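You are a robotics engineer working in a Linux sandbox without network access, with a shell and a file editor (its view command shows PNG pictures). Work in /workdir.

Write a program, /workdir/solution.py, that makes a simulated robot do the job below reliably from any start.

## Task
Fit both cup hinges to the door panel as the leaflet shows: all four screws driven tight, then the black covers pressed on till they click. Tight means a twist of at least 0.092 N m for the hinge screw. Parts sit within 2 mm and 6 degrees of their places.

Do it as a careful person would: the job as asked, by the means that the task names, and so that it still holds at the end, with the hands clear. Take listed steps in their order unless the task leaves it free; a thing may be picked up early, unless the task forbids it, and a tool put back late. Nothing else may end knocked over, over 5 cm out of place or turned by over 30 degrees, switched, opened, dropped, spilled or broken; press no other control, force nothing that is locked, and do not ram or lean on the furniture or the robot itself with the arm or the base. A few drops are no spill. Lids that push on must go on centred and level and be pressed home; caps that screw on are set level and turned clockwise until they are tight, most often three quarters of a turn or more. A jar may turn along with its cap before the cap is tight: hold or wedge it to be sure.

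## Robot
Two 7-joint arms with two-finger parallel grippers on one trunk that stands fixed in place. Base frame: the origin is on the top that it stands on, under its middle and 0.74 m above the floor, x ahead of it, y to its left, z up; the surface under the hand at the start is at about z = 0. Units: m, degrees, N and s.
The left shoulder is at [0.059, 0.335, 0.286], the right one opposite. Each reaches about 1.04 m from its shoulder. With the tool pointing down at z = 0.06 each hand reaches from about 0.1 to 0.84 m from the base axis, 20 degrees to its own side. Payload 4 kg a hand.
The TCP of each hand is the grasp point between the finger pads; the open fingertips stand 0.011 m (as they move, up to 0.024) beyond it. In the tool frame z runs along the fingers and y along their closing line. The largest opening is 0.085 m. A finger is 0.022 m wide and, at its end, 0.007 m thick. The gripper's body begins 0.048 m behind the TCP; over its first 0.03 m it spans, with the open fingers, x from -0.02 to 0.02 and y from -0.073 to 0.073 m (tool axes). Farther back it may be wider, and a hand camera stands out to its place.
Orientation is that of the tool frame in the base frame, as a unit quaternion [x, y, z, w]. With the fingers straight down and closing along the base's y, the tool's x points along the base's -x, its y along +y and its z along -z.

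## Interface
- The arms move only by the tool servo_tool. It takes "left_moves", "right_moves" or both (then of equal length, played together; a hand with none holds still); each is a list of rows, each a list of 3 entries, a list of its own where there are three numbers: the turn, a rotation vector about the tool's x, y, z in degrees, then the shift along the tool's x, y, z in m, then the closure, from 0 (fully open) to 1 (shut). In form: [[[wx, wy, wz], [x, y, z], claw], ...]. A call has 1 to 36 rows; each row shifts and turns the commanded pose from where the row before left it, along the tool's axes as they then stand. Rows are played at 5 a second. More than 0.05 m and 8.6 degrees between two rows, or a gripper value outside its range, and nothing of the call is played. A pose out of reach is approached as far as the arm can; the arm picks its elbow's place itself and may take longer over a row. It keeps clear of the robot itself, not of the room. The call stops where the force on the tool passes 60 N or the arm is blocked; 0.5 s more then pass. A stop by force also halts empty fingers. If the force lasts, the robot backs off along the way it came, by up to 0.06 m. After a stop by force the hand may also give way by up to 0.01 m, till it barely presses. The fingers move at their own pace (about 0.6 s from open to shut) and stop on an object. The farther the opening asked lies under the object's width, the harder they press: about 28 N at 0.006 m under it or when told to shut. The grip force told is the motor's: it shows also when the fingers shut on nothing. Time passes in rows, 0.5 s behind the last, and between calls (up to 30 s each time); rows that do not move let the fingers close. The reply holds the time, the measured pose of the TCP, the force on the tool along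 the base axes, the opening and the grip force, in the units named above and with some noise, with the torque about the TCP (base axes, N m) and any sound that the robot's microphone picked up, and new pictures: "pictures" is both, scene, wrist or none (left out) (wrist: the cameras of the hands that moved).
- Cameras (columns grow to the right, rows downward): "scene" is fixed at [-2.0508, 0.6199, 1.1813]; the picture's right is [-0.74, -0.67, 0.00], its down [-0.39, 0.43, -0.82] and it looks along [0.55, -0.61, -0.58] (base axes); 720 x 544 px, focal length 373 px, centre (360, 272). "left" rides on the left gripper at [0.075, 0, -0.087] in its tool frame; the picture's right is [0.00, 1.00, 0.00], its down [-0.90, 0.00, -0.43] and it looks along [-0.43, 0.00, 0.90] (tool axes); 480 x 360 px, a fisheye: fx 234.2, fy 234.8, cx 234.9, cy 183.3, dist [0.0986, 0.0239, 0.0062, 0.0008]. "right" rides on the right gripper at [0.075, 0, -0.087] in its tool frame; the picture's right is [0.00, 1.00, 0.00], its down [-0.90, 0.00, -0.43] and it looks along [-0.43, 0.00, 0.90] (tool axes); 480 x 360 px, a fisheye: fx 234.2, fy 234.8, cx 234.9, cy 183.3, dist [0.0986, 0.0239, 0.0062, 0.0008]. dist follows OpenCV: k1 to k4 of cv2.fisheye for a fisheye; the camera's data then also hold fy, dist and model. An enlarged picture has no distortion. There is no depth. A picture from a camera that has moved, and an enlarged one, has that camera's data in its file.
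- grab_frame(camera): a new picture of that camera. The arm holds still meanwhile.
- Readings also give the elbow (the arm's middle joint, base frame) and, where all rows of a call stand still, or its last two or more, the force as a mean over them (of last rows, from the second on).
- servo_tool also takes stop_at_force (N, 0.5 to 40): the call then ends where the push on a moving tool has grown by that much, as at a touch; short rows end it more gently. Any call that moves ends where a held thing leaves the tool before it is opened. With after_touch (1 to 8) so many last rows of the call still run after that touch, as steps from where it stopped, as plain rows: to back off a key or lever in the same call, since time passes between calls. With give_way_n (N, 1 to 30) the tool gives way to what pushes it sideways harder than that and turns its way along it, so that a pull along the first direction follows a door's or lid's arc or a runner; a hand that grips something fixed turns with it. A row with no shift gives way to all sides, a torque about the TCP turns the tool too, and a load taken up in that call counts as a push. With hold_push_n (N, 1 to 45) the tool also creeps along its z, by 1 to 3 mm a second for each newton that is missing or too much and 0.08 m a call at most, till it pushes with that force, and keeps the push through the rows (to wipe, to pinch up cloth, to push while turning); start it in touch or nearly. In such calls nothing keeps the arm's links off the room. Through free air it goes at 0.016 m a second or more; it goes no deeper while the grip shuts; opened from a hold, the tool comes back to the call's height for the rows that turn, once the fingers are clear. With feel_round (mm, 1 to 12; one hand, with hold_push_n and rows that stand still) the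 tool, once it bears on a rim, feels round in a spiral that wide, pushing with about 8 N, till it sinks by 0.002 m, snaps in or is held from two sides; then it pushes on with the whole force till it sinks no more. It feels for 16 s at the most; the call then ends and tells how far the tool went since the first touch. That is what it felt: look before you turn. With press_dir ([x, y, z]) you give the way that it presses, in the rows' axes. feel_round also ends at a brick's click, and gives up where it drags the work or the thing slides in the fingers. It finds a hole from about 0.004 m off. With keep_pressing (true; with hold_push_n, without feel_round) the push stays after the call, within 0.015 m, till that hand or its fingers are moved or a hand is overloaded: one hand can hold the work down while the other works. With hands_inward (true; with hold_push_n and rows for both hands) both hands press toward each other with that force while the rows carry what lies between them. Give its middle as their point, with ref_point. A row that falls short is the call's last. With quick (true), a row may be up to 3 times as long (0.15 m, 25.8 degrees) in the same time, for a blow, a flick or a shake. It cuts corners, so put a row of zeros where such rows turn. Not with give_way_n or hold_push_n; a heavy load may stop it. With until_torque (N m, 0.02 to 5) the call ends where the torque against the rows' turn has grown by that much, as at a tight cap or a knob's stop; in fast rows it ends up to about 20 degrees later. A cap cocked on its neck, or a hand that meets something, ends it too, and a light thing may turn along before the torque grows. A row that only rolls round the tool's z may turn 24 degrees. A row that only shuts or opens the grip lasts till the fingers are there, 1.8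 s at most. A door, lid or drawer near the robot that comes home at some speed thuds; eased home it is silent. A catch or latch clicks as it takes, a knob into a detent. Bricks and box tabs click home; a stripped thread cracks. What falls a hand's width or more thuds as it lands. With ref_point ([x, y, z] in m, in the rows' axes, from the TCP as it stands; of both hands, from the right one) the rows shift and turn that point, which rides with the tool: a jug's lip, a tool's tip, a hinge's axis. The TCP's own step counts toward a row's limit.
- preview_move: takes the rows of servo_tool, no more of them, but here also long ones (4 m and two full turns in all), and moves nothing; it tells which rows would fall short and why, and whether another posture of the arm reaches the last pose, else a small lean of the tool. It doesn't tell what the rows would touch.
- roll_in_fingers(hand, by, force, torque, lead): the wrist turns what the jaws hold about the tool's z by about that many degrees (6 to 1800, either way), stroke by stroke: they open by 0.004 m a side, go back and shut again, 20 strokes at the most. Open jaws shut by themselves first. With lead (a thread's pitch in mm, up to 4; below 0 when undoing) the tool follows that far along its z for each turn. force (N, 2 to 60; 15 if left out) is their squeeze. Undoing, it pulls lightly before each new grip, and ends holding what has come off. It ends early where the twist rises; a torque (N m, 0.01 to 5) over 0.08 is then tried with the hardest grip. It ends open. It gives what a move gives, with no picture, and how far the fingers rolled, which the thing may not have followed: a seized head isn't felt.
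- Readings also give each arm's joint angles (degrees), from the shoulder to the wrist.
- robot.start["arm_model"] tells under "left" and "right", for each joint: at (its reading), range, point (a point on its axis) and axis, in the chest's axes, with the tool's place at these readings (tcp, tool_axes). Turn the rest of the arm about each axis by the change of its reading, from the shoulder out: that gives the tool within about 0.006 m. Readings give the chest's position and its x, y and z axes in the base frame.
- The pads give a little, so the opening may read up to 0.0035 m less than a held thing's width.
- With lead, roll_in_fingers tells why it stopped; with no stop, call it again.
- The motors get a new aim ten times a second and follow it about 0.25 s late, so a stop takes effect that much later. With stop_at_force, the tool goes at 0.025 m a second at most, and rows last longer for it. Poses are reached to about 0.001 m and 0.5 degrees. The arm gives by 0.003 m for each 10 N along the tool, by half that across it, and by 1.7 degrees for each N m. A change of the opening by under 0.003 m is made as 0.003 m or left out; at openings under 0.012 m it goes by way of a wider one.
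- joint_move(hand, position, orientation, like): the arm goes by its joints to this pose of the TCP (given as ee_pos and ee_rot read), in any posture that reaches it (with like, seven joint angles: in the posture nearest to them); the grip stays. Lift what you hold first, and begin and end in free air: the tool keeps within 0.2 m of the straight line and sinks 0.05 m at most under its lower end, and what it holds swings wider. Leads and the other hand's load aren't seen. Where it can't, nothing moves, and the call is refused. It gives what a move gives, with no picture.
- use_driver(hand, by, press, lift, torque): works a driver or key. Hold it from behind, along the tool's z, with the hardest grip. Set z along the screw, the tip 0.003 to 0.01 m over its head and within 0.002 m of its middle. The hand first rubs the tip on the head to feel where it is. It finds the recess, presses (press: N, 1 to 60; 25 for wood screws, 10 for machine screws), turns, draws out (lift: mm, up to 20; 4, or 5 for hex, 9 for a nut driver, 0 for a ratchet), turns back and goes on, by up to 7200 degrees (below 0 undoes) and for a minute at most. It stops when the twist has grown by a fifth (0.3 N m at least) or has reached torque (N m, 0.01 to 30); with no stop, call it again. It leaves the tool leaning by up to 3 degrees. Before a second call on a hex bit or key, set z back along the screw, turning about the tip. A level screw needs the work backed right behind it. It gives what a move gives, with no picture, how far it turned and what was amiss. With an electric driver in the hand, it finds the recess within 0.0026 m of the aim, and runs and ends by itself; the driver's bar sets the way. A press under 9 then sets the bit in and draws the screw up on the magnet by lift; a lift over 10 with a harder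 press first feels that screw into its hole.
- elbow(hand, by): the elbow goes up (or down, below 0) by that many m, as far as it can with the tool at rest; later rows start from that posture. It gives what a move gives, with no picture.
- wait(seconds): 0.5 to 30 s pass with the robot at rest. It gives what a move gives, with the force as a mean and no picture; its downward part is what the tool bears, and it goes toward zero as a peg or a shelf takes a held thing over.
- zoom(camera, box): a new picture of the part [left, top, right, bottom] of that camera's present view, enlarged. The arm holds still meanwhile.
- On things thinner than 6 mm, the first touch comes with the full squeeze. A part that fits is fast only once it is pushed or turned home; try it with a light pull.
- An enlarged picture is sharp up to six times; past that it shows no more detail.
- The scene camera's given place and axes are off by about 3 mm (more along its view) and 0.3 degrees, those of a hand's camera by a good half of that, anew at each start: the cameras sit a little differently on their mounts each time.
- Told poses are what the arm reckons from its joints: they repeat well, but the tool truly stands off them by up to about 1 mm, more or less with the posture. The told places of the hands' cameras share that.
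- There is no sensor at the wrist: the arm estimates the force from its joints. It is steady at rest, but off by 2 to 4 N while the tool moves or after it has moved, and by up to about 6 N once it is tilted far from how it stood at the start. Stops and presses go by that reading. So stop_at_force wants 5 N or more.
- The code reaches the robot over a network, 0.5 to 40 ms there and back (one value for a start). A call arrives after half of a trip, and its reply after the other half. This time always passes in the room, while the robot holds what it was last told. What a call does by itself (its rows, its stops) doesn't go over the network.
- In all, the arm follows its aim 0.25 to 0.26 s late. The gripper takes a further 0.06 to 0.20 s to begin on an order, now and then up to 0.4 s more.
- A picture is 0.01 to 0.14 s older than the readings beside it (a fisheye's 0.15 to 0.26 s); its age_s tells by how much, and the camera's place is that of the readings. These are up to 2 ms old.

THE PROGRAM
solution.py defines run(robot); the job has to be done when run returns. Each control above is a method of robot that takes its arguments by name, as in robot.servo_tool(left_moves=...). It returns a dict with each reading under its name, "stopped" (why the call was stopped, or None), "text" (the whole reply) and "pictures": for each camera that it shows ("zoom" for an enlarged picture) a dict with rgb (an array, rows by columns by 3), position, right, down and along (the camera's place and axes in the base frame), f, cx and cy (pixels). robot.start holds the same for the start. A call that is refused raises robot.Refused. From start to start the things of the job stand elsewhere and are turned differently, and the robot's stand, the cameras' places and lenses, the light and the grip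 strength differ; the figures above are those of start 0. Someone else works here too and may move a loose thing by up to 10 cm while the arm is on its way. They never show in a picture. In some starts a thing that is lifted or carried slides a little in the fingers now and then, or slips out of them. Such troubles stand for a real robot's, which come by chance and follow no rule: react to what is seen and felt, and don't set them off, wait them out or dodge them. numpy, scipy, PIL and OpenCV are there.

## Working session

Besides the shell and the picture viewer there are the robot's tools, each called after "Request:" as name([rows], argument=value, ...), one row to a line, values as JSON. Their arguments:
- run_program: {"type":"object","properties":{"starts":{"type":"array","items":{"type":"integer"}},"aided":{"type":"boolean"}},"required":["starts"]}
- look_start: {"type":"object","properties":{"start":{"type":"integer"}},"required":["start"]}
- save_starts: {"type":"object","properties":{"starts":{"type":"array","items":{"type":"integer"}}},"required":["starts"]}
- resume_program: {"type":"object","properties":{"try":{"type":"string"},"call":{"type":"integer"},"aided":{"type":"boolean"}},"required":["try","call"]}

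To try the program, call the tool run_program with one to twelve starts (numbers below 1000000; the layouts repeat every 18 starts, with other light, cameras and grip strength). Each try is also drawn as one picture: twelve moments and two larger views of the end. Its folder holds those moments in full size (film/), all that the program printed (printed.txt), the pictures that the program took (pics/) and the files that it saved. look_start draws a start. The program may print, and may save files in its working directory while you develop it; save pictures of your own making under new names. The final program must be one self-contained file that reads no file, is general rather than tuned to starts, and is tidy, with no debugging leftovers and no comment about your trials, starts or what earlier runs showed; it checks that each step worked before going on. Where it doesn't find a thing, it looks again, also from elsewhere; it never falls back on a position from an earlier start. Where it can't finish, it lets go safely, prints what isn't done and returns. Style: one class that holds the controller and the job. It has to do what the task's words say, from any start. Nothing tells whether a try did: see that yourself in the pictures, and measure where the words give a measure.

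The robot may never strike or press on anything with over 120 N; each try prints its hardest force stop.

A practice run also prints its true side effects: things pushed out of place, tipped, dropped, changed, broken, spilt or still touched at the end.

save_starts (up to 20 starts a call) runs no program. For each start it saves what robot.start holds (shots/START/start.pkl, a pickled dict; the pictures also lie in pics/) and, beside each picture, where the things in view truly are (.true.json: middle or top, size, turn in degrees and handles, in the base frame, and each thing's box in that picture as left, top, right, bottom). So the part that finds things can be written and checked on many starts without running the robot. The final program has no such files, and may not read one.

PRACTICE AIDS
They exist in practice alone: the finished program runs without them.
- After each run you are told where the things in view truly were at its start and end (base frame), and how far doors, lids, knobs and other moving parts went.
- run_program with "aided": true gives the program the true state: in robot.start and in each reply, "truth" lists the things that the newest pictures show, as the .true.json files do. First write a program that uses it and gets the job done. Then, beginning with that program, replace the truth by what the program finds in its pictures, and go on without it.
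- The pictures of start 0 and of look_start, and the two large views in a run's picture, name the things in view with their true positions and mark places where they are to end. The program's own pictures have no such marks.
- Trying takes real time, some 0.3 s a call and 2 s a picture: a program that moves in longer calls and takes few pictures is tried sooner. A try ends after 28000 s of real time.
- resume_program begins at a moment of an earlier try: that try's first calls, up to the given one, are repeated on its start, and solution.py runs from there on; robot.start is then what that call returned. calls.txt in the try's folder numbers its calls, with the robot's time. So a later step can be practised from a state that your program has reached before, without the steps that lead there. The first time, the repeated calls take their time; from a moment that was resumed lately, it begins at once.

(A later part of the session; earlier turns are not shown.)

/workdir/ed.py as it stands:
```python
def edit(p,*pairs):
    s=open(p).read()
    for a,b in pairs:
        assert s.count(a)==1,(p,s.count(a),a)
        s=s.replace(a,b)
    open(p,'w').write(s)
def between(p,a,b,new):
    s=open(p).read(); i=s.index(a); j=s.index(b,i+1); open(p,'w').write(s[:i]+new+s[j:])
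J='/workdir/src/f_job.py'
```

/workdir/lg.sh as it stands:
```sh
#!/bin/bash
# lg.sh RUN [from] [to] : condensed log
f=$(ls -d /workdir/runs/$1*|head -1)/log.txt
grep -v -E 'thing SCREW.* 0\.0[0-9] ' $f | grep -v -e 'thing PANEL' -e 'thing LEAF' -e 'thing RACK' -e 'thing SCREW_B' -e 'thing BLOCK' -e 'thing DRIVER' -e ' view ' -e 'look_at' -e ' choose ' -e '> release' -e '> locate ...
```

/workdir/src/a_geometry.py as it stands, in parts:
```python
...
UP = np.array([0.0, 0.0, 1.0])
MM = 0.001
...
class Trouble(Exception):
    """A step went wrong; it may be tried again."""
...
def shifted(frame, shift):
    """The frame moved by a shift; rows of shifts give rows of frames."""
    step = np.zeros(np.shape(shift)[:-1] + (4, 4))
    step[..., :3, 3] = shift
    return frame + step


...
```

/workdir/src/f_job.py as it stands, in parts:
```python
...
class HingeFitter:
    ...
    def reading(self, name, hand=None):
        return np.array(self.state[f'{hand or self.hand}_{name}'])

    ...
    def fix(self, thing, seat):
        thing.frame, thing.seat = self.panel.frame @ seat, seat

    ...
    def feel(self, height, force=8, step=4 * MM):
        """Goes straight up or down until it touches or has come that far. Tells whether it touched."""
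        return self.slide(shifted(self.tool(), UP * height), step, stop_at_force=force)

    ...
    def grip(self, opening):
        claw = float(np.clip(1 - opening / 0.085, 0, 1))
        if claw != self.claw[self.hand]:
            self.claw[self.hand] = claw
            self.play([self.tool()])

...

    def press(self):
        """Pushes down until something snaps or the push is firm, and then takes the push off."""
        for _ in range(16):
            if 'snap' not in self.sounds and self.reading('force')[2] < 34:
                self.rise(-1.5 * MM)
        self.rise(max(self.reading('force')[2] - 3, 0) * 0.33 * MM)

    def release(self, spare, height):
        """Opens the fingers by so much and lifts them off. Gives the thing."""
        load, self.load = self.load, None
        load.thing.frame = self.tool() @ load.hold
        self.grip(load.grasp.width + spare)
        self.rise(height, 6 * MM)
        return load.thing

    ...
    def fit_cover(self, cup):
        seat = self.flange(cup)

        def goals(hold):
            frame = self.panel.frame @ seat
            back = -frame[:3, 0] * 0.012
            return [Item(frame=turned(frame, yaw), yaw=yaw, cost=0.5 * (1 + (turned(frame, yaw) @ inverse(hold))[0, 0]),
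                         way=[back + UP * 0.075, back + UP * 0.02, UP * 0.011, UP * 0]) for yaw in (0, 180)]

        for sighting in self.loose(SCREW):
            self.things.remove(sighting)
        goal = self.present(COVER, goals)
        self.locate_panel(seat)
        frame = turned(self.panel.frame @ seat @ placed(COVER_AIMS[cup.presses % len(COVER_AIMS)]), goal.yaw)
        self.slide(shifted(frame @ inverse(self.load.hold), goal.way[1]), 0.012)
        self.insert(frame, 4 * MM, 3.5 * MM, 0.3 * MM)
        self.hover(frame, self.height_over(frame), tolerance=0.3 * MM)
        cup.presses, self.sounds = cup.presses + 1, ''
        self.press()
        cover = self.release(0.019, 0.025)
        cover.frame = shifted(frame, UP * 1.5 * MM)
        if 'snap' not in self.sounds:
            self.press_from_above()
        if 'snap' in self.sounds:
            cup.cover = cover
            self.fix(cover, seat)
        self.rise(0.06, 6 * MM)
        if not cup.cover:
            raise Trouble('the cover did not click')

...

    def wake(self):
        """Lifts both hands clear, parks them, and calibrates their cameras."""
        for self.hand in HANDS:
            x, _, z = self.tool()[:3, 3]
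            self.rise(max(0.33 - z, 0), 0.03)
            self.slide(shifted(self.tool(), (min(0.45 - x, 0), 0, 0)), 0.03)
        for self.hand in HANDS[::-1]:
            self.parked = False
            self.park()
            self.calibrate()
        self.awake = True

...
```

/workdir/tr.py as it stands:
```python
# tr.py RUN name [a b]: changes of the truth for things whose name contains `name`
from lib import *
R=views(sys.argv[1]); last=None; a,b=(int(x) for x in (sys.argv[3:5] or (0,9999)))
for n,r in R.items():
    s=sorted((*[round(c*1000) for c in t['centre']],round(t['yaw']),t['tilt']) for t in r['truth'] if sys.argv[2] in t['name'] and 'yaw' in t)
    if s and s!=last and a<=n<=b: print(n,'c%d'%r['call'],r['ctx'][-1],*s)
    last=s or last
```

```bash
cd /workdir && python - <<'E'
from ed import *
edit(J,
('''    def press(self):
        """Pushes down until something snaps or the push is firm, and then takes the push off."""
        for _ in range(16):
            if 'snap' not in self.sounds and self.reading('force')[2] < 34:
''','''    def snapped(self):
        """Whether something was heard to snap on, and not to pop off again."""
        return self.sounds.rfind('snap') > self.sounds.rfind('pop')

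    def press(self, force):
        """Pushes down until something snaps on or the push has a force, and then takes the push off."""
        for _ in range(16):
            if not self.snapped() and self.reading('force')[2] < force:
'''))
between(J,"        self.press()\n        cover = self.release","    def wake",'''        self.press(25)
        cover = self.release(0.019, 0.025)
        cover.frame = shifted(frame, UP * 1.5 * MM)
        if not self.snapped():
            self.press_from_above()
        self.feel(0.06, 15, 6 * MM)
        if not self.snapped():
            raise Trouble('the cover did not click')
        cup.cover = cover
        self.fix(cover, seat)

    def press_from_above(self):
        """Presses on a cover with the fingertips; between the pads it slides under a hard push."""
        self.grip(0.046)
        self.feel(-0.02, 6, 2 * MM)
        self.press(32)

''')
E
W=175 ./lg.sh 033_start73 | grep -n -E 'use_driver' | head -3 | cut -c1-170; t=$(grep -m1 'not driven home' runs/033_start73/log.txt | awk '{print int($1)}'); W=170 ./lg.sh 033_start73 $((t-85)) $((t+45)) | head -48; grep -m2 ' text ' runs/033_start73/log.txt | tail -1 | cut -c1-500; python tr.py 033_start73 'hinge screw' | tail -12 | cut -c1-170
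```

```text
265: 762.0 c439 * use_driver stop: the twist has grown heard: click turned 0.0 (466.1 -62.6 219.5|30 -0) F [-0.2, -1.1, -5.9]
279: 828.7 c460 * use_driver stop: the force on the tool passed its limit at 60 N (the readings are from after the stop); the turned 0.0 (464.8 -19.7 204.8|-0 -1) F [-1.0
294: 871.7 c481 * use_driver stop: the force on the tool passed its limit at 60 N (the readings are from after the stop); the turned 0.0 (467.1 -16.1 205.4|-1 -0) F [-0.4
 762.0 c439 * use_driver stop: the twist has grown heard: click turned 0.0 (466.1 -62.6 219.5|30 -0) F [-0.2, -1.1, -5.9]
 771.3 c447 fit v89 best_guess DRIVER (467.8 -60.2 62.6|-149.8 -0.1 -0.4) 0.51 from 
 771.3 c447 hold True (-2.1 -0.5 198.2|0.0 0.1 -179.8) off (-0.1 0.5 0.8|-0.0 -0.1 0.2) open 0.0421 grip 34.5
 771.3 c447 > drive_screw l the left screw of the right hinge
 776.7 c451 at l (483.7 -16.7 258.7|-2 -0) J [21, 40, -38, 66, 24, 82, 126]
 776.7 c453 fit v91 best_guess DRIVER (484.4 -16.8 60.5|178.3 -0.5 0.1) 0.48 from 
 776.7 c453 hold True (-0.3 -0.5 198.2|0.0 0.6 -179.8) off (1.7 0.5 0.8|-0.0 -0.6 0.2) open 0.0421 grip 34.9
 776.7 c455 fit v93 best_guess joined (400.8 47.6 0.0|-1.3 0.0 0.0) 0.52 from 
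 776.7 c455 fit v93 refine joined (400.9 47.5 -0.7|-1.3 0.0 0.0) 0.52
 776.7 c455 fit v93 refine joined (401.9 48.2 -0.7|-1.7 0.0 0.0) 0.39
 776.7 c456 fit v94 best_guess SCREW (467.1 -16.0 20.3|-1.6 0.0 0.0) 0.20 from 
 776.7 c456 screw seat (-0.8 0.2 3.0|0.0 0.0 0.0)
 782.4 c458 feel False (465.9 -17.0 227.4|-1 -0) F [-0.7, -0.3, -1.9] load (467.4 -16.3 29.2|178.9 -0.3 -0.2)
 783.5 c459 hover True (463.1 -16.2 227.8|-1 -1) F [-1.5, -1.4, -3.2] load (467.4 -16.0 29.7|178.7 0.5 -0.0)
 828.7 c460 * use_driver stop: the force on the tool passed its limit at 60 N (the readings are from after the stop); the turned 0.0 (464.8 -19.7 204.8|-0 -1) F [-1.0, -0
 837.9 c468 fit v96 best_guess DRIVER (468.9 -15.6 58.3|179.5 0.6 -1.2) 0.41 from 
 837.9 c468 hold True (-1.5 1.4 187.4|0.0 0.1 179.6) off (0.5 -1.4 11.6|-0.0 -0.1 -0.4) open 0.0424 grip 34.4
 837.9 c468 !! TROUBLE in drive_screw : the screw was not driven home
 837.9 c468 > drive_screw l the left screw of the right hinge
 842.6 c472 at l (481.9 -16.9 243.1|-2 -0) J [20, 40, -38, 69, 24, 78, 126]
 842.6 c474 fit v98 best_guess DRIVER (484.5 -16.8 55.7|178.1 0.3 -0.0) 0.43 from 
 842.6 c474 hold True (-1.5 1.3 187.4|-0.0 0.1 179.7) off (0.5 -1.3 11.6|0.0 -0.1 -0.3) open 0.0424 grip 34.7
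 842.6 c476 fit v100 best_guess joined (400.9 47.7 0.0|-1.3 0.0 0.0) 0.57 from 
 842.6 c476 fit v100 refine joined (400.9 47.7 0.3|-1.3 0.0 0.0) 0.56
 842.6 c476 fit v100 refine joined (400.6 47.4 0.3|-1.1 0.0 0.0) 0.47
 842.6 c477 fit v101 best_guess SCREW (467.0 -15.5 21.3|-1.0 0.0 0.0) 0.18 from 
 842.6 c477 screw seat (-0.4 0.8 3.0|0.0 0.0 0.0)
 848.1 c479 feel False (466.0 -15.1 217.6|-1 0) F [0.0, -0.3, -1.5] load (466.8 -15.4 30.2|178.6 -0.3 0.1)
 849.2 c480 hover True (464.0 -16.0 217.8|-1 -0) F [0.3, -0.7, -3.3] load (466.6 -15.9 30.4|178.6 0.3 -0.0)
 871.7 c481 * use_driver stop: the force on the tool passed its limit at 60 N (the readings are from after the stop); the turned 0.0 (467.1 -16.1 205.4|-1 -0) F [-0.4, -1
 881.0 c489 fit v103 best_guess DRIVER (473.4 -15.3 46.5|179.2 1.5 -0.1) 0.28 from 
 881.0 c489 hold True (-5.3 2.6 198.7|0.0 -1.2 179.3) off (-3.3 -2.6 0.3|-0.0 1.2 -0.7) open 0.0432 grip 34.5
 881.0 c489 !! TROUBLE in drive_screw : the screw was not driven home
 881.0 c489 > drive_screw l the left screw of the right hinge
 828.7 c460     text time: 828.7 left_ee_pos: [0.4648, -0.0197, 0.2048] left_ee_rot: [0.004, 1.0, 0.007, 0.006] left_forc {'stopped': 'the force on the tool passed its limit at 60 N (the readings are from after the stop); the commanded pose is now the measured one', 'time': 828.7, 'stops so far': '1, the hardest at 60 N', 'turned': 0.0}
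193 c803 locate_load (248, -134, 3, -145, 79) (472, 109, 26, -136, 0) (473, 154, 25, 158, 0)
194 c804 locate_panel (248, -134, 3, -145, 79) (468, -61, 15, 102, 0) (472, 109, 26, -136, 0)
198 c818 locate_load (248, -134, 3, -145, 79) (472, 109, 26, -136, 0) (472, 154, 25, 158, 0)
199 c823 locate_load (248, -134, 3, -145, 79) (468, -61, 15, 102, 0) (472, 109, 26, -136, 0)
200 c824 locate_load (248, -134, 3, -145, 79) (472, 109, 26, -136, 0)
201 c825 locate_panel (248, -134, 3, -145, 79) (468, -61, 15, 102, 0) (472, 109, 26, -136, 0)
205 c839 locate_load (248, -134, 3, -145, 79) (472, 109, 26, -136, 0)
207 c845 locate_load (248, -134, 3, -145, 79) (472, 109, 26, -136, 0) (473, 154, 25, 158, 0)
208 c846 locate_panel (248, -134, 3, -145, 79) (468, -61, 15, 102, 0) (472, 109, 26, -136, 0)
211 c862 locate_load (248, -134, 3, -145, 79) (469, -62, 15, 102, 0) (472, 108, 26, -136, 0)
212 c863 locate_load (248, -134, 3, -145, 79) (472, 108, 26, -136, 0) (473, 153, 25, 158, 0)
213 c868 locate_load (248, -134, 3, -145, 79) (472, 108, 26, -136, 0)
```

```bash
cd /workdir && wc -l src/*.py
```

```text
  164 src/a_geometry.py
   36 src/b_camera.py
  169 src/c_shapes.py
  270 src/d_match.py
  185 src/e_room.py
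  898 src/f_job.py
 1722 total
```

```bash
cd /workdir && sed -n 1,520p src/f_job.py
```

```text
# ---------------------------------------------------------------- the robot at its job

class HingeFitter:
    """One hand works at a time while the other is parked. A step whose check fails is a setback;
    it is then begun again from a new look, with other choices."""

    def __init__(self, robot):
        self.robot, self.state, self.sounds = robot, robot.start, ''
        self.arms = {hand: arm_model(robot.start, hand) for hand in HANDS}
        for arm, other in zip(self.arms.values(), reversed(self.arms.values())):
            arm.fence = boxes_of([Item(model=UPPER_ARM, frame=placed(other.shoulder * [1, 1, 0]))])
        self.lens = {hand: as_view(robot.start['pictures'][hand], np.eye(4)) for hand in HANDS}
        self.mount = {hand: inverse(self.tool(hand)) @ told_camera(robot.start['pictures'][hand]) for hand in HANDS}
        self.claw = {hand: 0.0 for hand in HANDS}
        self.hand, self.awake, self.parked, self.load = HANDS[0], False, False, None
        self.things, self.missed_at, self.mirages, self.dead_ends = [], [], [], []
        self.stand = self.add(STAND, np.eye(4))
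        self.wall = self.add(WALL, placed((0.565, 0, 0)))
        self.unseen = self.add(UNSEEN, placed((0, 1.2, 0)))
        self.panel = self.driver = self.block = None
        self.cups = [Item(name=f'the {side} hinge', seat=placed((x * MM, y * MM, CUP_FLOOR)), hinge=None, cover=None,
                          presses=0) for side, (x, y) in zip(('right', 'left'), CUPS)]
        self.holes = [Item(name=f'the {side} screw of {cup.name}', cup=cup, y=y, screw=None, tried=False, tight=False)
                      for cup in self.cups for side, y in zip(('right', 'left'), HOLES_Y)]
        self.setbacks, self.dice = 0, np.random.default_rng(0)

    # ------------------------------------------------------------ readings and what is known

    def call(self, name, **arguments):
        try:
            reply = getattr(self.robot, name)(**arguments)
        except self.robot.Refused as refusal:
            raise Trouble(f'{name} was refused: {refusal}')
        if 'left_ee_pos' in reply:
            self.state = reply
        self.sounds += str(reply.get('heard') or '')
        return reply

    def reading(self, name, hand=None):
        return np.array(self.state[f'{hand or self.hand}_{name}'])

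    def tool(self, hand=None):
        frame = placed(self.reading('ee_pos', hand))
        frame[:3, :3] = Rotation.from_quat(self.reading('ee_rot', hand)).as_matrix()
        return frame

    def joints(self, hand=None):
        return np.radians(self.reading('joint angles', hand))

    def add(self, model, frame, score=1.0, certain=True):
        """Notes a thing. Its seat is its frame on the panel once it is fitted there."""
        self.things.append(Item(model=model, frame=frame, score=score, certain=certain, seat=None,
                                examined=False, moves=0, misses=0))
        return self.things[-1]

    def miss(self, thing, point):
        """Forgets a thing, which is to be looked for round a point."""
        self.things.remove(thing)
        self.missed_at.append(point[:2])

    def loose(self, model):
        return [thing for thing in self.things if thing.model.name == model.name and thing.seat is None]

    def fitted(self):
        return [thing for thing in self.things if thing.seat is not None]

    def fix(self, thing, seat):
        thing.frame, thing.seat = self.panel.frame @ seat, seat

    def move_panel(self, frame):
        self.panel.frame = frame
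        for thing in self.fitted():
            self.fix(thing, thing.seat)

    def move_block(self, frame):
        self.block.frame, self.driver.frame = frame, frame @ DRIVER.rest

    @staticmethod
    def flange(cup, y=0.0):
        """The frame on the panel's face under a point of a hinge's flange."""
        return cup.seat @ placed((FLANGE_X * MM, y * MM, PANEL_TOP - CUP_FLOOR))

    def mouth(self, hole):
        return (self.panel.frame @ self.flange(hole.cup, hole.y))[:3, 3]

    def obstacles(self, *spared):
        """The boxes of all that stands about, but for faint sightings."""
        spared += (self.load.thing,) if self.load else ()
        return boxes_of(thing for thing in self.things if thing not in spared and thing.certain)

    def spheres(self, hand):
        """The room that a hand takes as it is now."""
        spheres = hand_spheres(min(self.reading('opening', hand), 0.085))
        if self.load and hand == self.hand:
            return np.vstack([spheres, load_spheres(self.load.thing.model, self.load.hold)])
        return spheres

    def pads(self):
        return [(fingers(round(self.reading('opening') / MM)), self.tool())]

    def in_hand(self):
        return [(self.load.thing.model, self.tool() @ self.load.hold)] if self.load else []

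    # ------------------------------------------------------------ moving

    def rows(self, frames):
        steps = [inverse(first) @ second for first, second in zip([self.tool(), *frames], frames)]
        return [[Rotation.from_matrix(step[:3, :3]).as_rotvec(degrees=True).tolist(), step[:3, 3].tolist(),
                 self.claw[self.hand]] for step in steps]

    def play(self, frames, **options):
        """Takes the tool through frames and lets it come to rest. Tells whether a wanted touch
        ended the move."""
        rows, stopped = self.rows([*frames, frames[-1], frames[-1]]), None
        while rows and not stopped:
            stopped = self.call('servo_tool', **{f'{self.hand}_moves': rows[:36]}, **options)['stopped']
            rows = rows[36:]
        if stopped:
            self.call('wait', seconds=0.6)
        if self.load and self.reading('opening') < self.load.grasp.width - 4 * MM:
            thing, self.load = self.load.thing, None
            self.miss(thing, self.tool()[:3, 3])
            raise Trouble(f'the {thing.model.name} slipped out of the fingers')
        if stopped and not self.load and 'left the tool' in stopped:
            return self.slide(frames[-1], 6 * MM, **options)  # it was only something that the fingertips pressed on
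        if stopped and not options:
            raise Trouble(f'a move was stopped: {stopped}')
        return bool(stopped)

    def slide(self, frame, step=0.02, **options):
        return self.play(between(self.tool(), frame, step), **options)

    def rise(self, height, step=0.015):
        self.slide(shifted(self.tool(), UP * height), step)

    def feel(self, height, force=8, step=4 * MM):
        """Goes straight up or down until it touches or has come that far. Tells whether it touched."""
        return self.slide(shifted(self.tool(), UP * height), step, stop_at_force=force)

    def settle(self, frame, point, tolerance):
        """Goes to a frame and corrects until a point of the tool is where that frame puts it."""
        self.slide(frame, 0.012)
        for _ in range(10):
            error = apply(frame, point) - apply(self.tool(), point)
            if np.linalg.norm(error * [1, 1, 0.3]) < tolerance:
                break
            self.slide(shifted(self.tool(), 0.6 * error))

    def grip(self, opening):
        claw = float(np.clip(1 - opening / 0.085, 0, 1))
        if claw != self.claw[self.hand]:
            self.claw[self.hand] = claw
            self.play([self.tool()])

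    def would_fall_short(self, frames):
        rows = self.rows([*frames[5:-1:len(frames) // 36 + 1], frames[-1]])
        return f'{self.hand} hand would fall short' in self.call('preview_move', **{f'{self.hand}_moves': rows})

    def travel(self, goal):
        """Takes the hand to a frame by a way that is clear."""
        way = route(self.arms[self.hand], self.joints(), self.tool(), goal, self.spheres(self.hand), self.obstacles())
        if way and not self.would_fall_short(way.frames):
            self.parked = False
            for leg in (way.frames[5:6], way.frames[6:-5], [goal]):
                corners = [self.tool(), *leg]
                if not alike(corners[0], corners[-1], 3 * MM, 2):
                    self.play([frame for a, b in zip(corners, corners[1:]) for frame in between(a, b, 0.035, 8)])
        if not alike(self.tool(), goal, 8 * MM, 4):
            self.dead_ends.append(goal)
            raise Trouble('the arm has no clear way to its goal')

    def raise_elbow(self):
        """Undoes the sideways drift of the elbow that long moves leave behind."""
        shoulder_bend, swivel = np.degrees(self.joints()[1:3])
        if 30 < abs(swivel) and (shoulder_bend > 0 or abs(swivel) < 60):
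            self.call('elbow', hand=self.hand, by=0.2)

    def park(self):
        """Takes the hand up and aside, and leaves the arm in its plain posture."""
        if self.parked:
            return
        shoulder, bearing = self.arms[self.hand].shoulder * [1, 1, 0], 55 * SIDE[self.hand]
        frame = tool_frames([*shoulder + 0.36 * direction(bearing) + 0.35 * UP, bearing + 180, 0])
        try:
            self.travel(frame)
            self.raise_elbow()
        except Trouble:
            self.feel(0.36 - self.tool()[2, 3], 15, 0.03)
            outward = (self.tool()[:3, 3] - shoulder) * [1, 1, 0]
            self.slide(shifted(self.tool(), 0.3 * unit(outward) - outward), 0.03)
        if not alike(self.tool(), frame, 0.02, 5) or np.abs(self.joints()[[2, 4]]).max() > 0.6:
            self.call('joint_move', hand=self.hand, position=frame[:3, 3].tolist(), like=[-bearing, 10, 0, 90, 0, 80, 0],
                      orientation=Rotation.from_matrix(frame[:3, :3]).as_quat().tolist())
        self.parked = True

    def use(self, hand):
        if hand != self.hand:
            self.park()
            self.hand = hand

    def choose(self, options):
        """The cheapest option whose hand can go through all its stops. An option has a hand, a cost
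        and stops (frame, spheres, boxes). After setbacks the costs are shaken, to try other ways."""
        best, ways, found = None, {}, 0
        for option in options:
            option.total = option.cost + (option.hand != self.hand) * 0.4 + self.dice.random() * min(self.setbacks, 4) * 0.3
        for option in sorted(options, key=lambda option: option.total):
            if found >= 4 or len(ways) > 80 or best and option.total > best.total - 0.3:
                break
            joints, frame, key = self.joints(option.hand), self.tool(option.hand), option.hand.encode()
            for goal, spheres, boxes in option.stops:
                key += goal.tobytes()
                if key not in ways:
                    ways[key] = route(self.arms[option.hand], joints, frame, goal, spheres, boxes)
                if ways[key] is None:
                    break
                option.total += ways[key].cost + 3 * sum(alike(goal, end, 0.015, 8) for end in self.dead_ends)
                joints, frame = ways[key].joints, goal
            else:
                found += 1
                best = option if best is None or option.total < best.total else best
        return best

    def plan(self, options):
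        """Chooses among options; if none can be reached, again from a better posture."""
        if not self.load:
            self.raise_elbow()
        option = self.choose(options)
        if options and not option:
            self.raise_elbow() if self.load else self.park()
            option = self.choose(options)
        return option

    # ------------------------------------------------------------ seeing

    def camera(self):
        return self.tool() @ self.mount[self.hand]

    def overview(self):
        """The upper part of the hand camera's picture, where the fingers are not in the way."""
        picture = self.call('grab_frame', camera=self.hand)['pictures'][self.hand]
        return as_view({**picture, 'rgb': picture['rgb'][:205]}, self.camera(), self.in_hand())

    def closeup(self, point, size, in_front=None):
        """An enlarged picture that reaches by size to all sides of a point."""
        local, lens = apply(inverse(self.camera()), point), self.lens[self.hand]
        pixels = lens_pixels(lens, (local[:2] + circle(2 * size, corners=4)) / local[2])
        corners = np.clip([pixels.min(0), pixels.max(0)], 0, lens.rgb.shape[1::-1])
        picture = self.call('zoom', camera=self.hand, box=[int(value) for value in corners.flat])['pictures']['zoom']
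        return as_view(picture, self.camera(), self.pads() + self.in_hand() if in_front is None else in_front)

    def calibrate(self):
        """Finds how far the camera sits off its told place, from where it shows the open pads."""
        tool, model = self.tool(), fingers(round(self.reading('opening') / MM, 1))
        views = [self.closeup(apply(tool, (0.011, side * 0.0455, -0.007)), 0.018, ()) for side in (-1, 1)]
        shifts = (grid((4, 5, 5), 1) * [1, 0.6, 1.4] * MM) @ tool[:3, :3].T
        frame, score = best_guess(model, shifted(tool, shifts), views, 'xyz', (5, 2, 1), axes=tool)
        if score > 0.17:
            self.mount[self.hand] = inverse(frame) @ self.camera()

    def look_at(self, point, distances, slant, yaws, leans=(0, 12, -12, 25, -25, 40)):
        """Brings a camera to one of the distances from a point, which it then sees at a slant
        from the fingers' direction. Of the leans of its sight line, small ones are preferred."""
        ray, options, boxes = np.array([-np.sin(np.radians(slant)), 0, np.cos(np.radians(slant))]), [], self.obstacles()
        sights = list(product(distances, yaws, leans))
        screens = boxes_of(thing for thing in self.things if thing.model in (HINGE, DRIVER, BLOCK, RACK, LEAFLET, STAND))
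        for hand in (self.hand,) if self.load else HANDS:
            eye, spheres = self.mount[hand][:3, 3], self.spheres(hand)
            frames = np.array([tool_frames([*point, yaw, slant + lean]) @ placed(-eye - distance * ray)
                               for distance, yaw, lean in sights])
            costs = strain(self.arms[hand], frames[:, None], spheres + [0, 0, 0, 0.015], boxes)
            options += [Item(hand=hand, stops=[(frame, spheres, boxes)],
                             cost=cost + (lean / 20) ** 2 + 3 * (distance / distances[0] - 1)
                             + 3 * screened(point + UP * 5 * MM, apply(frame, eye), screens, 2 * MM))
                        for frame, cost, (distance, _, lean) in zip(frames, costs, sights) if cost < np.inf]
        option = self.plan(options)
        if option is None:
            raise Trouble('no camera can be brought over the place')
        self.use(option.hand)
        self.travel(option.stops[0][0])

    def look_over(self, point):
        self.look_at(np.array([*point[:2], 0]), (0.41, 0.46, 0.58), 8, range(0, 360, 90))
        if not self.load:
            self.grip(0.085)
        return self.overview()

    def find(self, model, spots, level, step, sure):
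        """Looks down on one spot after another until a large thing shows. Gives its frame and the views."""
        views = []
        for spot in spots:
            views.append(self.look_over(spot))
            centre = np.array([*spot[:2], 0])
            guesses = scan(model, [placed(centre, yaw) for yaw in range(-60, 61, 4)], views[-1],
                           placed(centre + UP * level), 0.25, step, 4)
            frame, score = best_fit(refine(model, guess, views[-1:], blurs=(2, 1)) for guess in guesses)
            if score > sure:
                return frame, views
        raise Trouble(f'the {model.name} was not found')

    def find_panel(self, spots):
        frame, views = self.find(PANEL, spots, PANEL_TOP, 3 * MM, 0.38)
        self.panel = self.panel or self.add(PANEL, frame)
        self.move_panel(frame)
        return views

    def find_furnishings(self, views):
        """Finds what stands round the panel, and frees the room that was unseen until then."""
        centre = self.panel.frame[:3, 3]
        leaflets = [placed(centre + (0.17, 0, 0), yaw, 36.2) for yaw in (-4, 0, 4)]
        fits = {LEAFLET: sweep(LEAFLET, leaflets, views, (0.1, 0.15, 0)),
                RACK: sweep(RACK, [placed(centre + (0.03, -0.43, 0))], views, (0.12, 0.12, 0)),
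                SCREW_BLOCK: sweep(SCREW_BLOCK, [placed(centre - (0.19, 0, 0))], views, (0.07, 0.12, 0)),
                DRIVER: orange_handle(placed(centre + (0.05, 0.22, 0)) @ DRIVER.rest, views, 0.15)}
        if min(score for _, score in fits.values()) < 0.11:
            raise Trouble('not all that stands round the panel was found')
        things = {model: self.add(model, frame) for model, (frame, _) in fits.items()}
        self.driver = things[DRIVER]
        self.block = self.add(BLOCK, footing(DRIVER, self.driver.frame))
        both = joined([(BLOCK, np.eye(4)), (DRIVER, DRIVER.rest)], UP * 0.1, 1)
        self.move_block(best_guess(both, shifted(self.block.frame, grid((0.02, 0.02, 0), 2 * MM)), views, 'xy', (2, 1), share=0)[0])
        self.add(HAND_TOOLS, self.block.frame)
        self.wall.frame = placed((things[LEAFLET].frame[0, 3] + 0.19, 0, 0))
        self.unseen.frame = placed((0, things[RACK].frame[1, 3] - 0.1, 0))

    def tiles(self, point):
        """Four enlarged pictures that cover the table round a point, with their middles."""
        centres = [np.array([*point[:2] + shift, 0]) for shift in rectangle(0.16, 0.16)]
        return [(self.closeup(centre, 0.105), centre) for centre in centres]

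    def supports(self, model, point, eye, doubt=0.0):
        """Where a part may rest, on a cover, the panel or the table, that is seen at a point."""
        def foot(height):
            return eye + (point - eye) * (eye[2] - height - model.level) / (eye[2] - point[2]) - UP * model.level

        feet = []
        for thing in self.loose(COVER) * (model is SCREW) + [self.panel]:
            corner = thing.model.boxes[0][1]
            spot = foot(thing.frame[2, 3] + corner[2])
            outside = (np.abs(apply(inverse(thing.frame), spot)) - corner)[:2].max()
            feet += [spot] * bool(outside <= doubt)
            if outside <= -doubt:
                return feet
        return feet + [foot(0)]

    def on_rim(self, point, margin):
        """Whether a point is at an edge of the panel or at one of its cups."""
        local = apply(inverse(self.panel.frame), point)[:2]
        return (abs((np.abs(local) - PANEL.boxes[0][1][:2]).max()) < margin
                or min(np.linalg.norm(local - cup.seat[:2, 3]) for cup in self.cups) < 0.026 + margin)

    def in_bore(self, point):
        """Whether a point is over one of the panel's cups or holes."""
        bores = [((self.panel.frame @ cup.seat)[:3, 3], 0.02) for cup in self.cups]
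        bores += [(self.mouth(hole), 4.5 * MM) for hole in self.holes]
        return any(np.linalg.norm((point - centre)[:2]) < radius for centre, radius in bores)

    def twins(self, model, frame):
        """The known loose parts of a kind that are where the frame puts one."""
        return [thing for thing in self.loose(model) if same_place(model, frame, thing.model, thing.frame)]

    def note(self, model, frame, score, doubtful, eye, screens, margin):
        """Keeps a sighting of a loose part, unless something known stands there."""
        point = footing(model, frame)[:3, 3] + UP * model.level
        if screened(point, eye, boxes_of(screens), margin) or not -0.07 < point[0] < self.wall.frame[0, 3]:
            return
        score *= 0.6 ** (doubtful + sum(kind is model and same_place(model, frame, kind, place) for kind, place in self.mirages))
        certain, twins = score > 0.14 and not (doubtful and model is SCREW), self.twins(model, frame)
        if not twins:
            self.add(model, frame, score, certain)
        elif score > twins[0].score:
            vars(twins[0]).update(model=model, frame=frame, score=score, certain=certain)

    def find_parts(self, tiles, hinges):
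        """Notes the hinges, of the given models, and the covers and screws that the tiles show."""
        screens = [thing for thing in self.things if thing is not self.panel
                   and not any(thing in self.loose(model) for model in (HINGE, COVER, SCREW))]
        for models in (hinges, [COVER]):
            wanted = 2 - sum(thing.model is models[0] for thing in self.fitted())
            for model, (view, centre) in product(models * (wanted > 0), tiles):
                eye = view.frame[:3, 3]
                for guess in sightings(model, centre, 0, view, 0.1, MM, 5):
                    point = footing(model, guess)[:3, 3]
                    guess = shifted(guess, self.supports(model, point + UP * model.level, eye)[0] - point)
                    frame, score = refine(model, guess, [view], blurs=(2, 1), share=1)
                    if score > 0.24:
                        self.note(model, frame, score, self.on_rim(footing(model, frame)[:3, 3], 0.01), eye, screens, -2 * MM)
            for thing in sorted(self.loose(models[0]), key=lambda thing: -thing.score)[wanted:]:
                self.things.remove(thing)
            screens += self.loose(HINGE)
        for view, centre in tiles:
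            eye = view.frame[:3, 3]
            for point, strength in specks(view, centre + UP * SCREW.level, 0.12):
                foot = self.supports(SCREW, point, eye)[0]
                doubtful = self.on_rim(foot, 0.01) or screened(point, eye, boxes_of(self.loose(COVER)), 4 * MM)
                if not self.in_bore(foot):
                    self.note(SCREW, placed(foot) @ SCREW.rest, strength, doubtful, eye, screens, 2 * MM)

    def survey_spots(self):
        y, shake = self.panel.frame[1, 3], self.dice.uniform(-0.02, 0.02, 2) * min(self.setbacks, 2)
        return [shake + spot for spot in ((0.42, y + 0.11), (0.12, y + 0.11), (0.12, y - 0.21), (0.42, y - 0.21))]

    def survey(self):
        views, tiles = self.find_panel([(0.36, y) for y in (0.15, 0.5, -0.2, 0.7, -0.5)]), []
        x, y = self.panel.frame[:2, 3]
        views.append(self.look_over((min(x + 0.05, 0.42), y + 0.24)))
        for spot in self.survey_spots():
            views.append(self.look_over(spot))
            tiles += self.tiles(spot)
        views.append(self.look_over((min(x + 0.03, 0.42), y - 0.4)))
        self.move_panel(refine(PANEL, self.panel.frame, views, blurs=(2, 1), share=0)[0])
        self.find_furnishings(views)
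        self.find_parts(tiles, [HINGE])

    def search(self, spots):
        """Looks for loose parts round the spots, from well over whatever may stand there."""
        if self.tool()[2, 3] < 0.15:
            self.feel(0.05)
        tiles = []
        for spot in spots:
            self.look_over(spot)
            tiles += self.tiles(spot)
        self.find_parts(tiles, HINGES)

    def match_screw(self, middle, view):
        """The frame and agreement of a loose screw, which lies on something or leans in a free hole."""
        fits = [match(SCREW, placed(foot) @ SCREW.rest, view, 0.017)
                for foot in self.supports(SCREW, middle, view.frame[:3, 3], 0.01)]
        fits += [leaning_screw(model, self.mouth(hole), view) for hole in self.holes for model in LEANING_SCREWS
                 if hole.cup.hinge and not hole.screw and np.linalg.norm(self.mouth(hole) - middle) < 0.02]
        return best_fit((frame, score * (glitter(view, frame) > 0.04)) for frame, score in fits)

    def locate(self, thing):
        """Takes a close look at a loose part. Tells whether it is there; if not, it is forgotten."""
        model, middle = thing.model, apply(thing.frame, thing.model.middle)
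        view = self.closeup(middle, model.size)
        frame, score = self.match_screw(middle, view) if model is SCREW else match_askew(model, thing.frame, view)
        if score > model.sure:
            for twin in set(self.twins(model, frame)) - {thing}:
                self.things.remove(twin)
            vars(thing).update(frame=frame, score=1.0, certain=True, examined=True)
            return True
        self.mirages.append((model, thing.frame))
        if thing.certain:
            self.miss(thing, middle)
        else:
            self.things.remove(thing)
        return False

    def locate_driver(self):
        """Takes a close look at the driver's top from over it. Tells whether it is there."""
        view = self.closeup(apply(self.driver.frame, UP * 0.19), DRIVER.size)
        frame, score = match(DRIVER, self.driver.frame, view, 0.02)
        there = score > DRIVER.sure and orange_handle(frame, [view], 0)[1] > 0.15
        if not there:
            frame, _ = orange_handle(self.driver.frame, [self.look_over(self.driver.frame[:3, 3])], 0.13)
        self.move_block(footing(DRIVER, frame))
        return there

    def locate_panel(self, seat):
        """Corrects the panel's place from a close look at one of its seats."""
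        point, parts = seat[:3, 3], [(PANEL, np.eye(4))] + [(thing.model, thing.seat) for thing in self.fitted()]
        wide, near = [self.closeup(apply(self.panel.frame, point), size) for size in (0.09, 0.035)]
        around, shifts = joined(parts, point, 0.12), grid((0.012, 0.012, 0), 1.5 * MM) - UP * self.panel.frame[2, 3]
        frame, _ = best_guess(around, shifted(self.panel.frame, shifts), [wide], 'xyZ', share=0)
        raised, _ = refine(around, frame, [wide], 'xyzZ', blurs=(2, 1, 1), share=0)
        frame = raised if abs(raised[2, 3]) < 2 * MM else frame
        frame, score = refine(joined(parts, point, 0.036), frame, [near], 'xyZ', share=0.4)
        if score < 0.25:
            self.find_panel([self.panel.frame[:2, 3] + shift for shift in ((0, 0), (0, 0.1), (0, -0.1))])
            raise Trouble('the panel is not where it was seen')
        self.move_panel(frame)

    def locate_load(self):
        """Finds how the held thing sits in the fingers. Tells whether it is still held well."""
        load, model, tool = self.load, self.load.thing.model, self.tool()
        views = [self.closeup(apply(tool @ load.hold, point), size, self.pads()) for point, size in model.details]
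        axes, spot = placed(yaw=tool_pose(tool)[3]), load.grasp.spot
        slides = grid((model.swing * 0.22 * MM, 0, 0), 1.5 * MM)[:, None] - np.outer(np.linspace(-0.4, 1, 71) * model.play, UP)
        guesses = [shifted(tool @ placed(spot, pitch=swing) @ shifted(load.taken, -spot), apply(axes, slides.reshape(-1, 3)))
                   for swing in range(-model.swing, model.swing + 1, 7)]
        frame, score = best_guess(model, np.vstack(guesses), views, model.freedom, (5, 3, 1.5), axes=axes, share=0)
        if score < model.sure:
            return False
        load.hold = inverse(tool) @ frame
        return alike(inverse(load.hold) @ placed(spot), inverse(load.taken) @ placed(spot), 0.6 * model.play + MM, max(model.swing, 8))

    def locate_screw(self, hole):
        """Tells whether a screw shows in a hole, and notes how deep it is in."""
        seat = self.flange(hole.cup, hole.y)
        view = self.closeup(apply(self.panel.frame @ seat, UP * 8 * MM), 0.018)
        guesses = shifted(self.panel.frame @ seat @ (STANDING + DRIVEN) / 2, grid((0, 0, 5.5 * MM), 0.5 * MM))
        frame, score = best_guess(SCREW, guesses, [view], 'xy',
                                  others=[(thing.model, thing.frame) for thing in (self.panel, hole.cup.hinge)])
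        found = inverse(self.panel.frame @ seat) @ frame
        if score > SCREW.sure and np.linalg.norm(found[:2, 3]) < 2.5 * MM:
            hole.screw = hole.screw or self.add(SCREW, frame)
            self.fix(hole.screw, seat @ found)
        elif hole.screw:
            self.miss(hole.screw, frame[:3, 3])
            hole.screw = None
        return hole.screw is not None

    # ------------------------------------------------------------ taking and setting down

    def arrivals(self, hand, grasp_, hold, goals, boxes):
        """The options to bring a part, so held, to goals. A goal has the part's frame, a cost,
        and the shifts from there along which the tool comes in."""
        ways = np.array([[shifted(goal.frame @ inverse(hold), shift) for shift in goal.way] for goal in goals])
        spheres = np.vstack([hand_spheres(grasp_.width), hand_spheres(min(grasp_.width + 7 * MM, 0.085))])
        costs = strain(self.arms[hand], ways, spheres, boxes)
        return [(goal, way[0], cost + goal.cost) for goal, way, cost in zip(goals, ways, costs) if cost < np.inf]

    def transfers(self, thing, frame, goals, final):
        """The options to take a thing from a frame and bring it to one of the goals."""
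        model, boxes, options = thing.model, self.obstacles(thing), []
        all_boxes = boxes + boxes_of([Item(model=model, frame=frame)])
        for grasp_, hand in product(model.grasps, HANDS):
```

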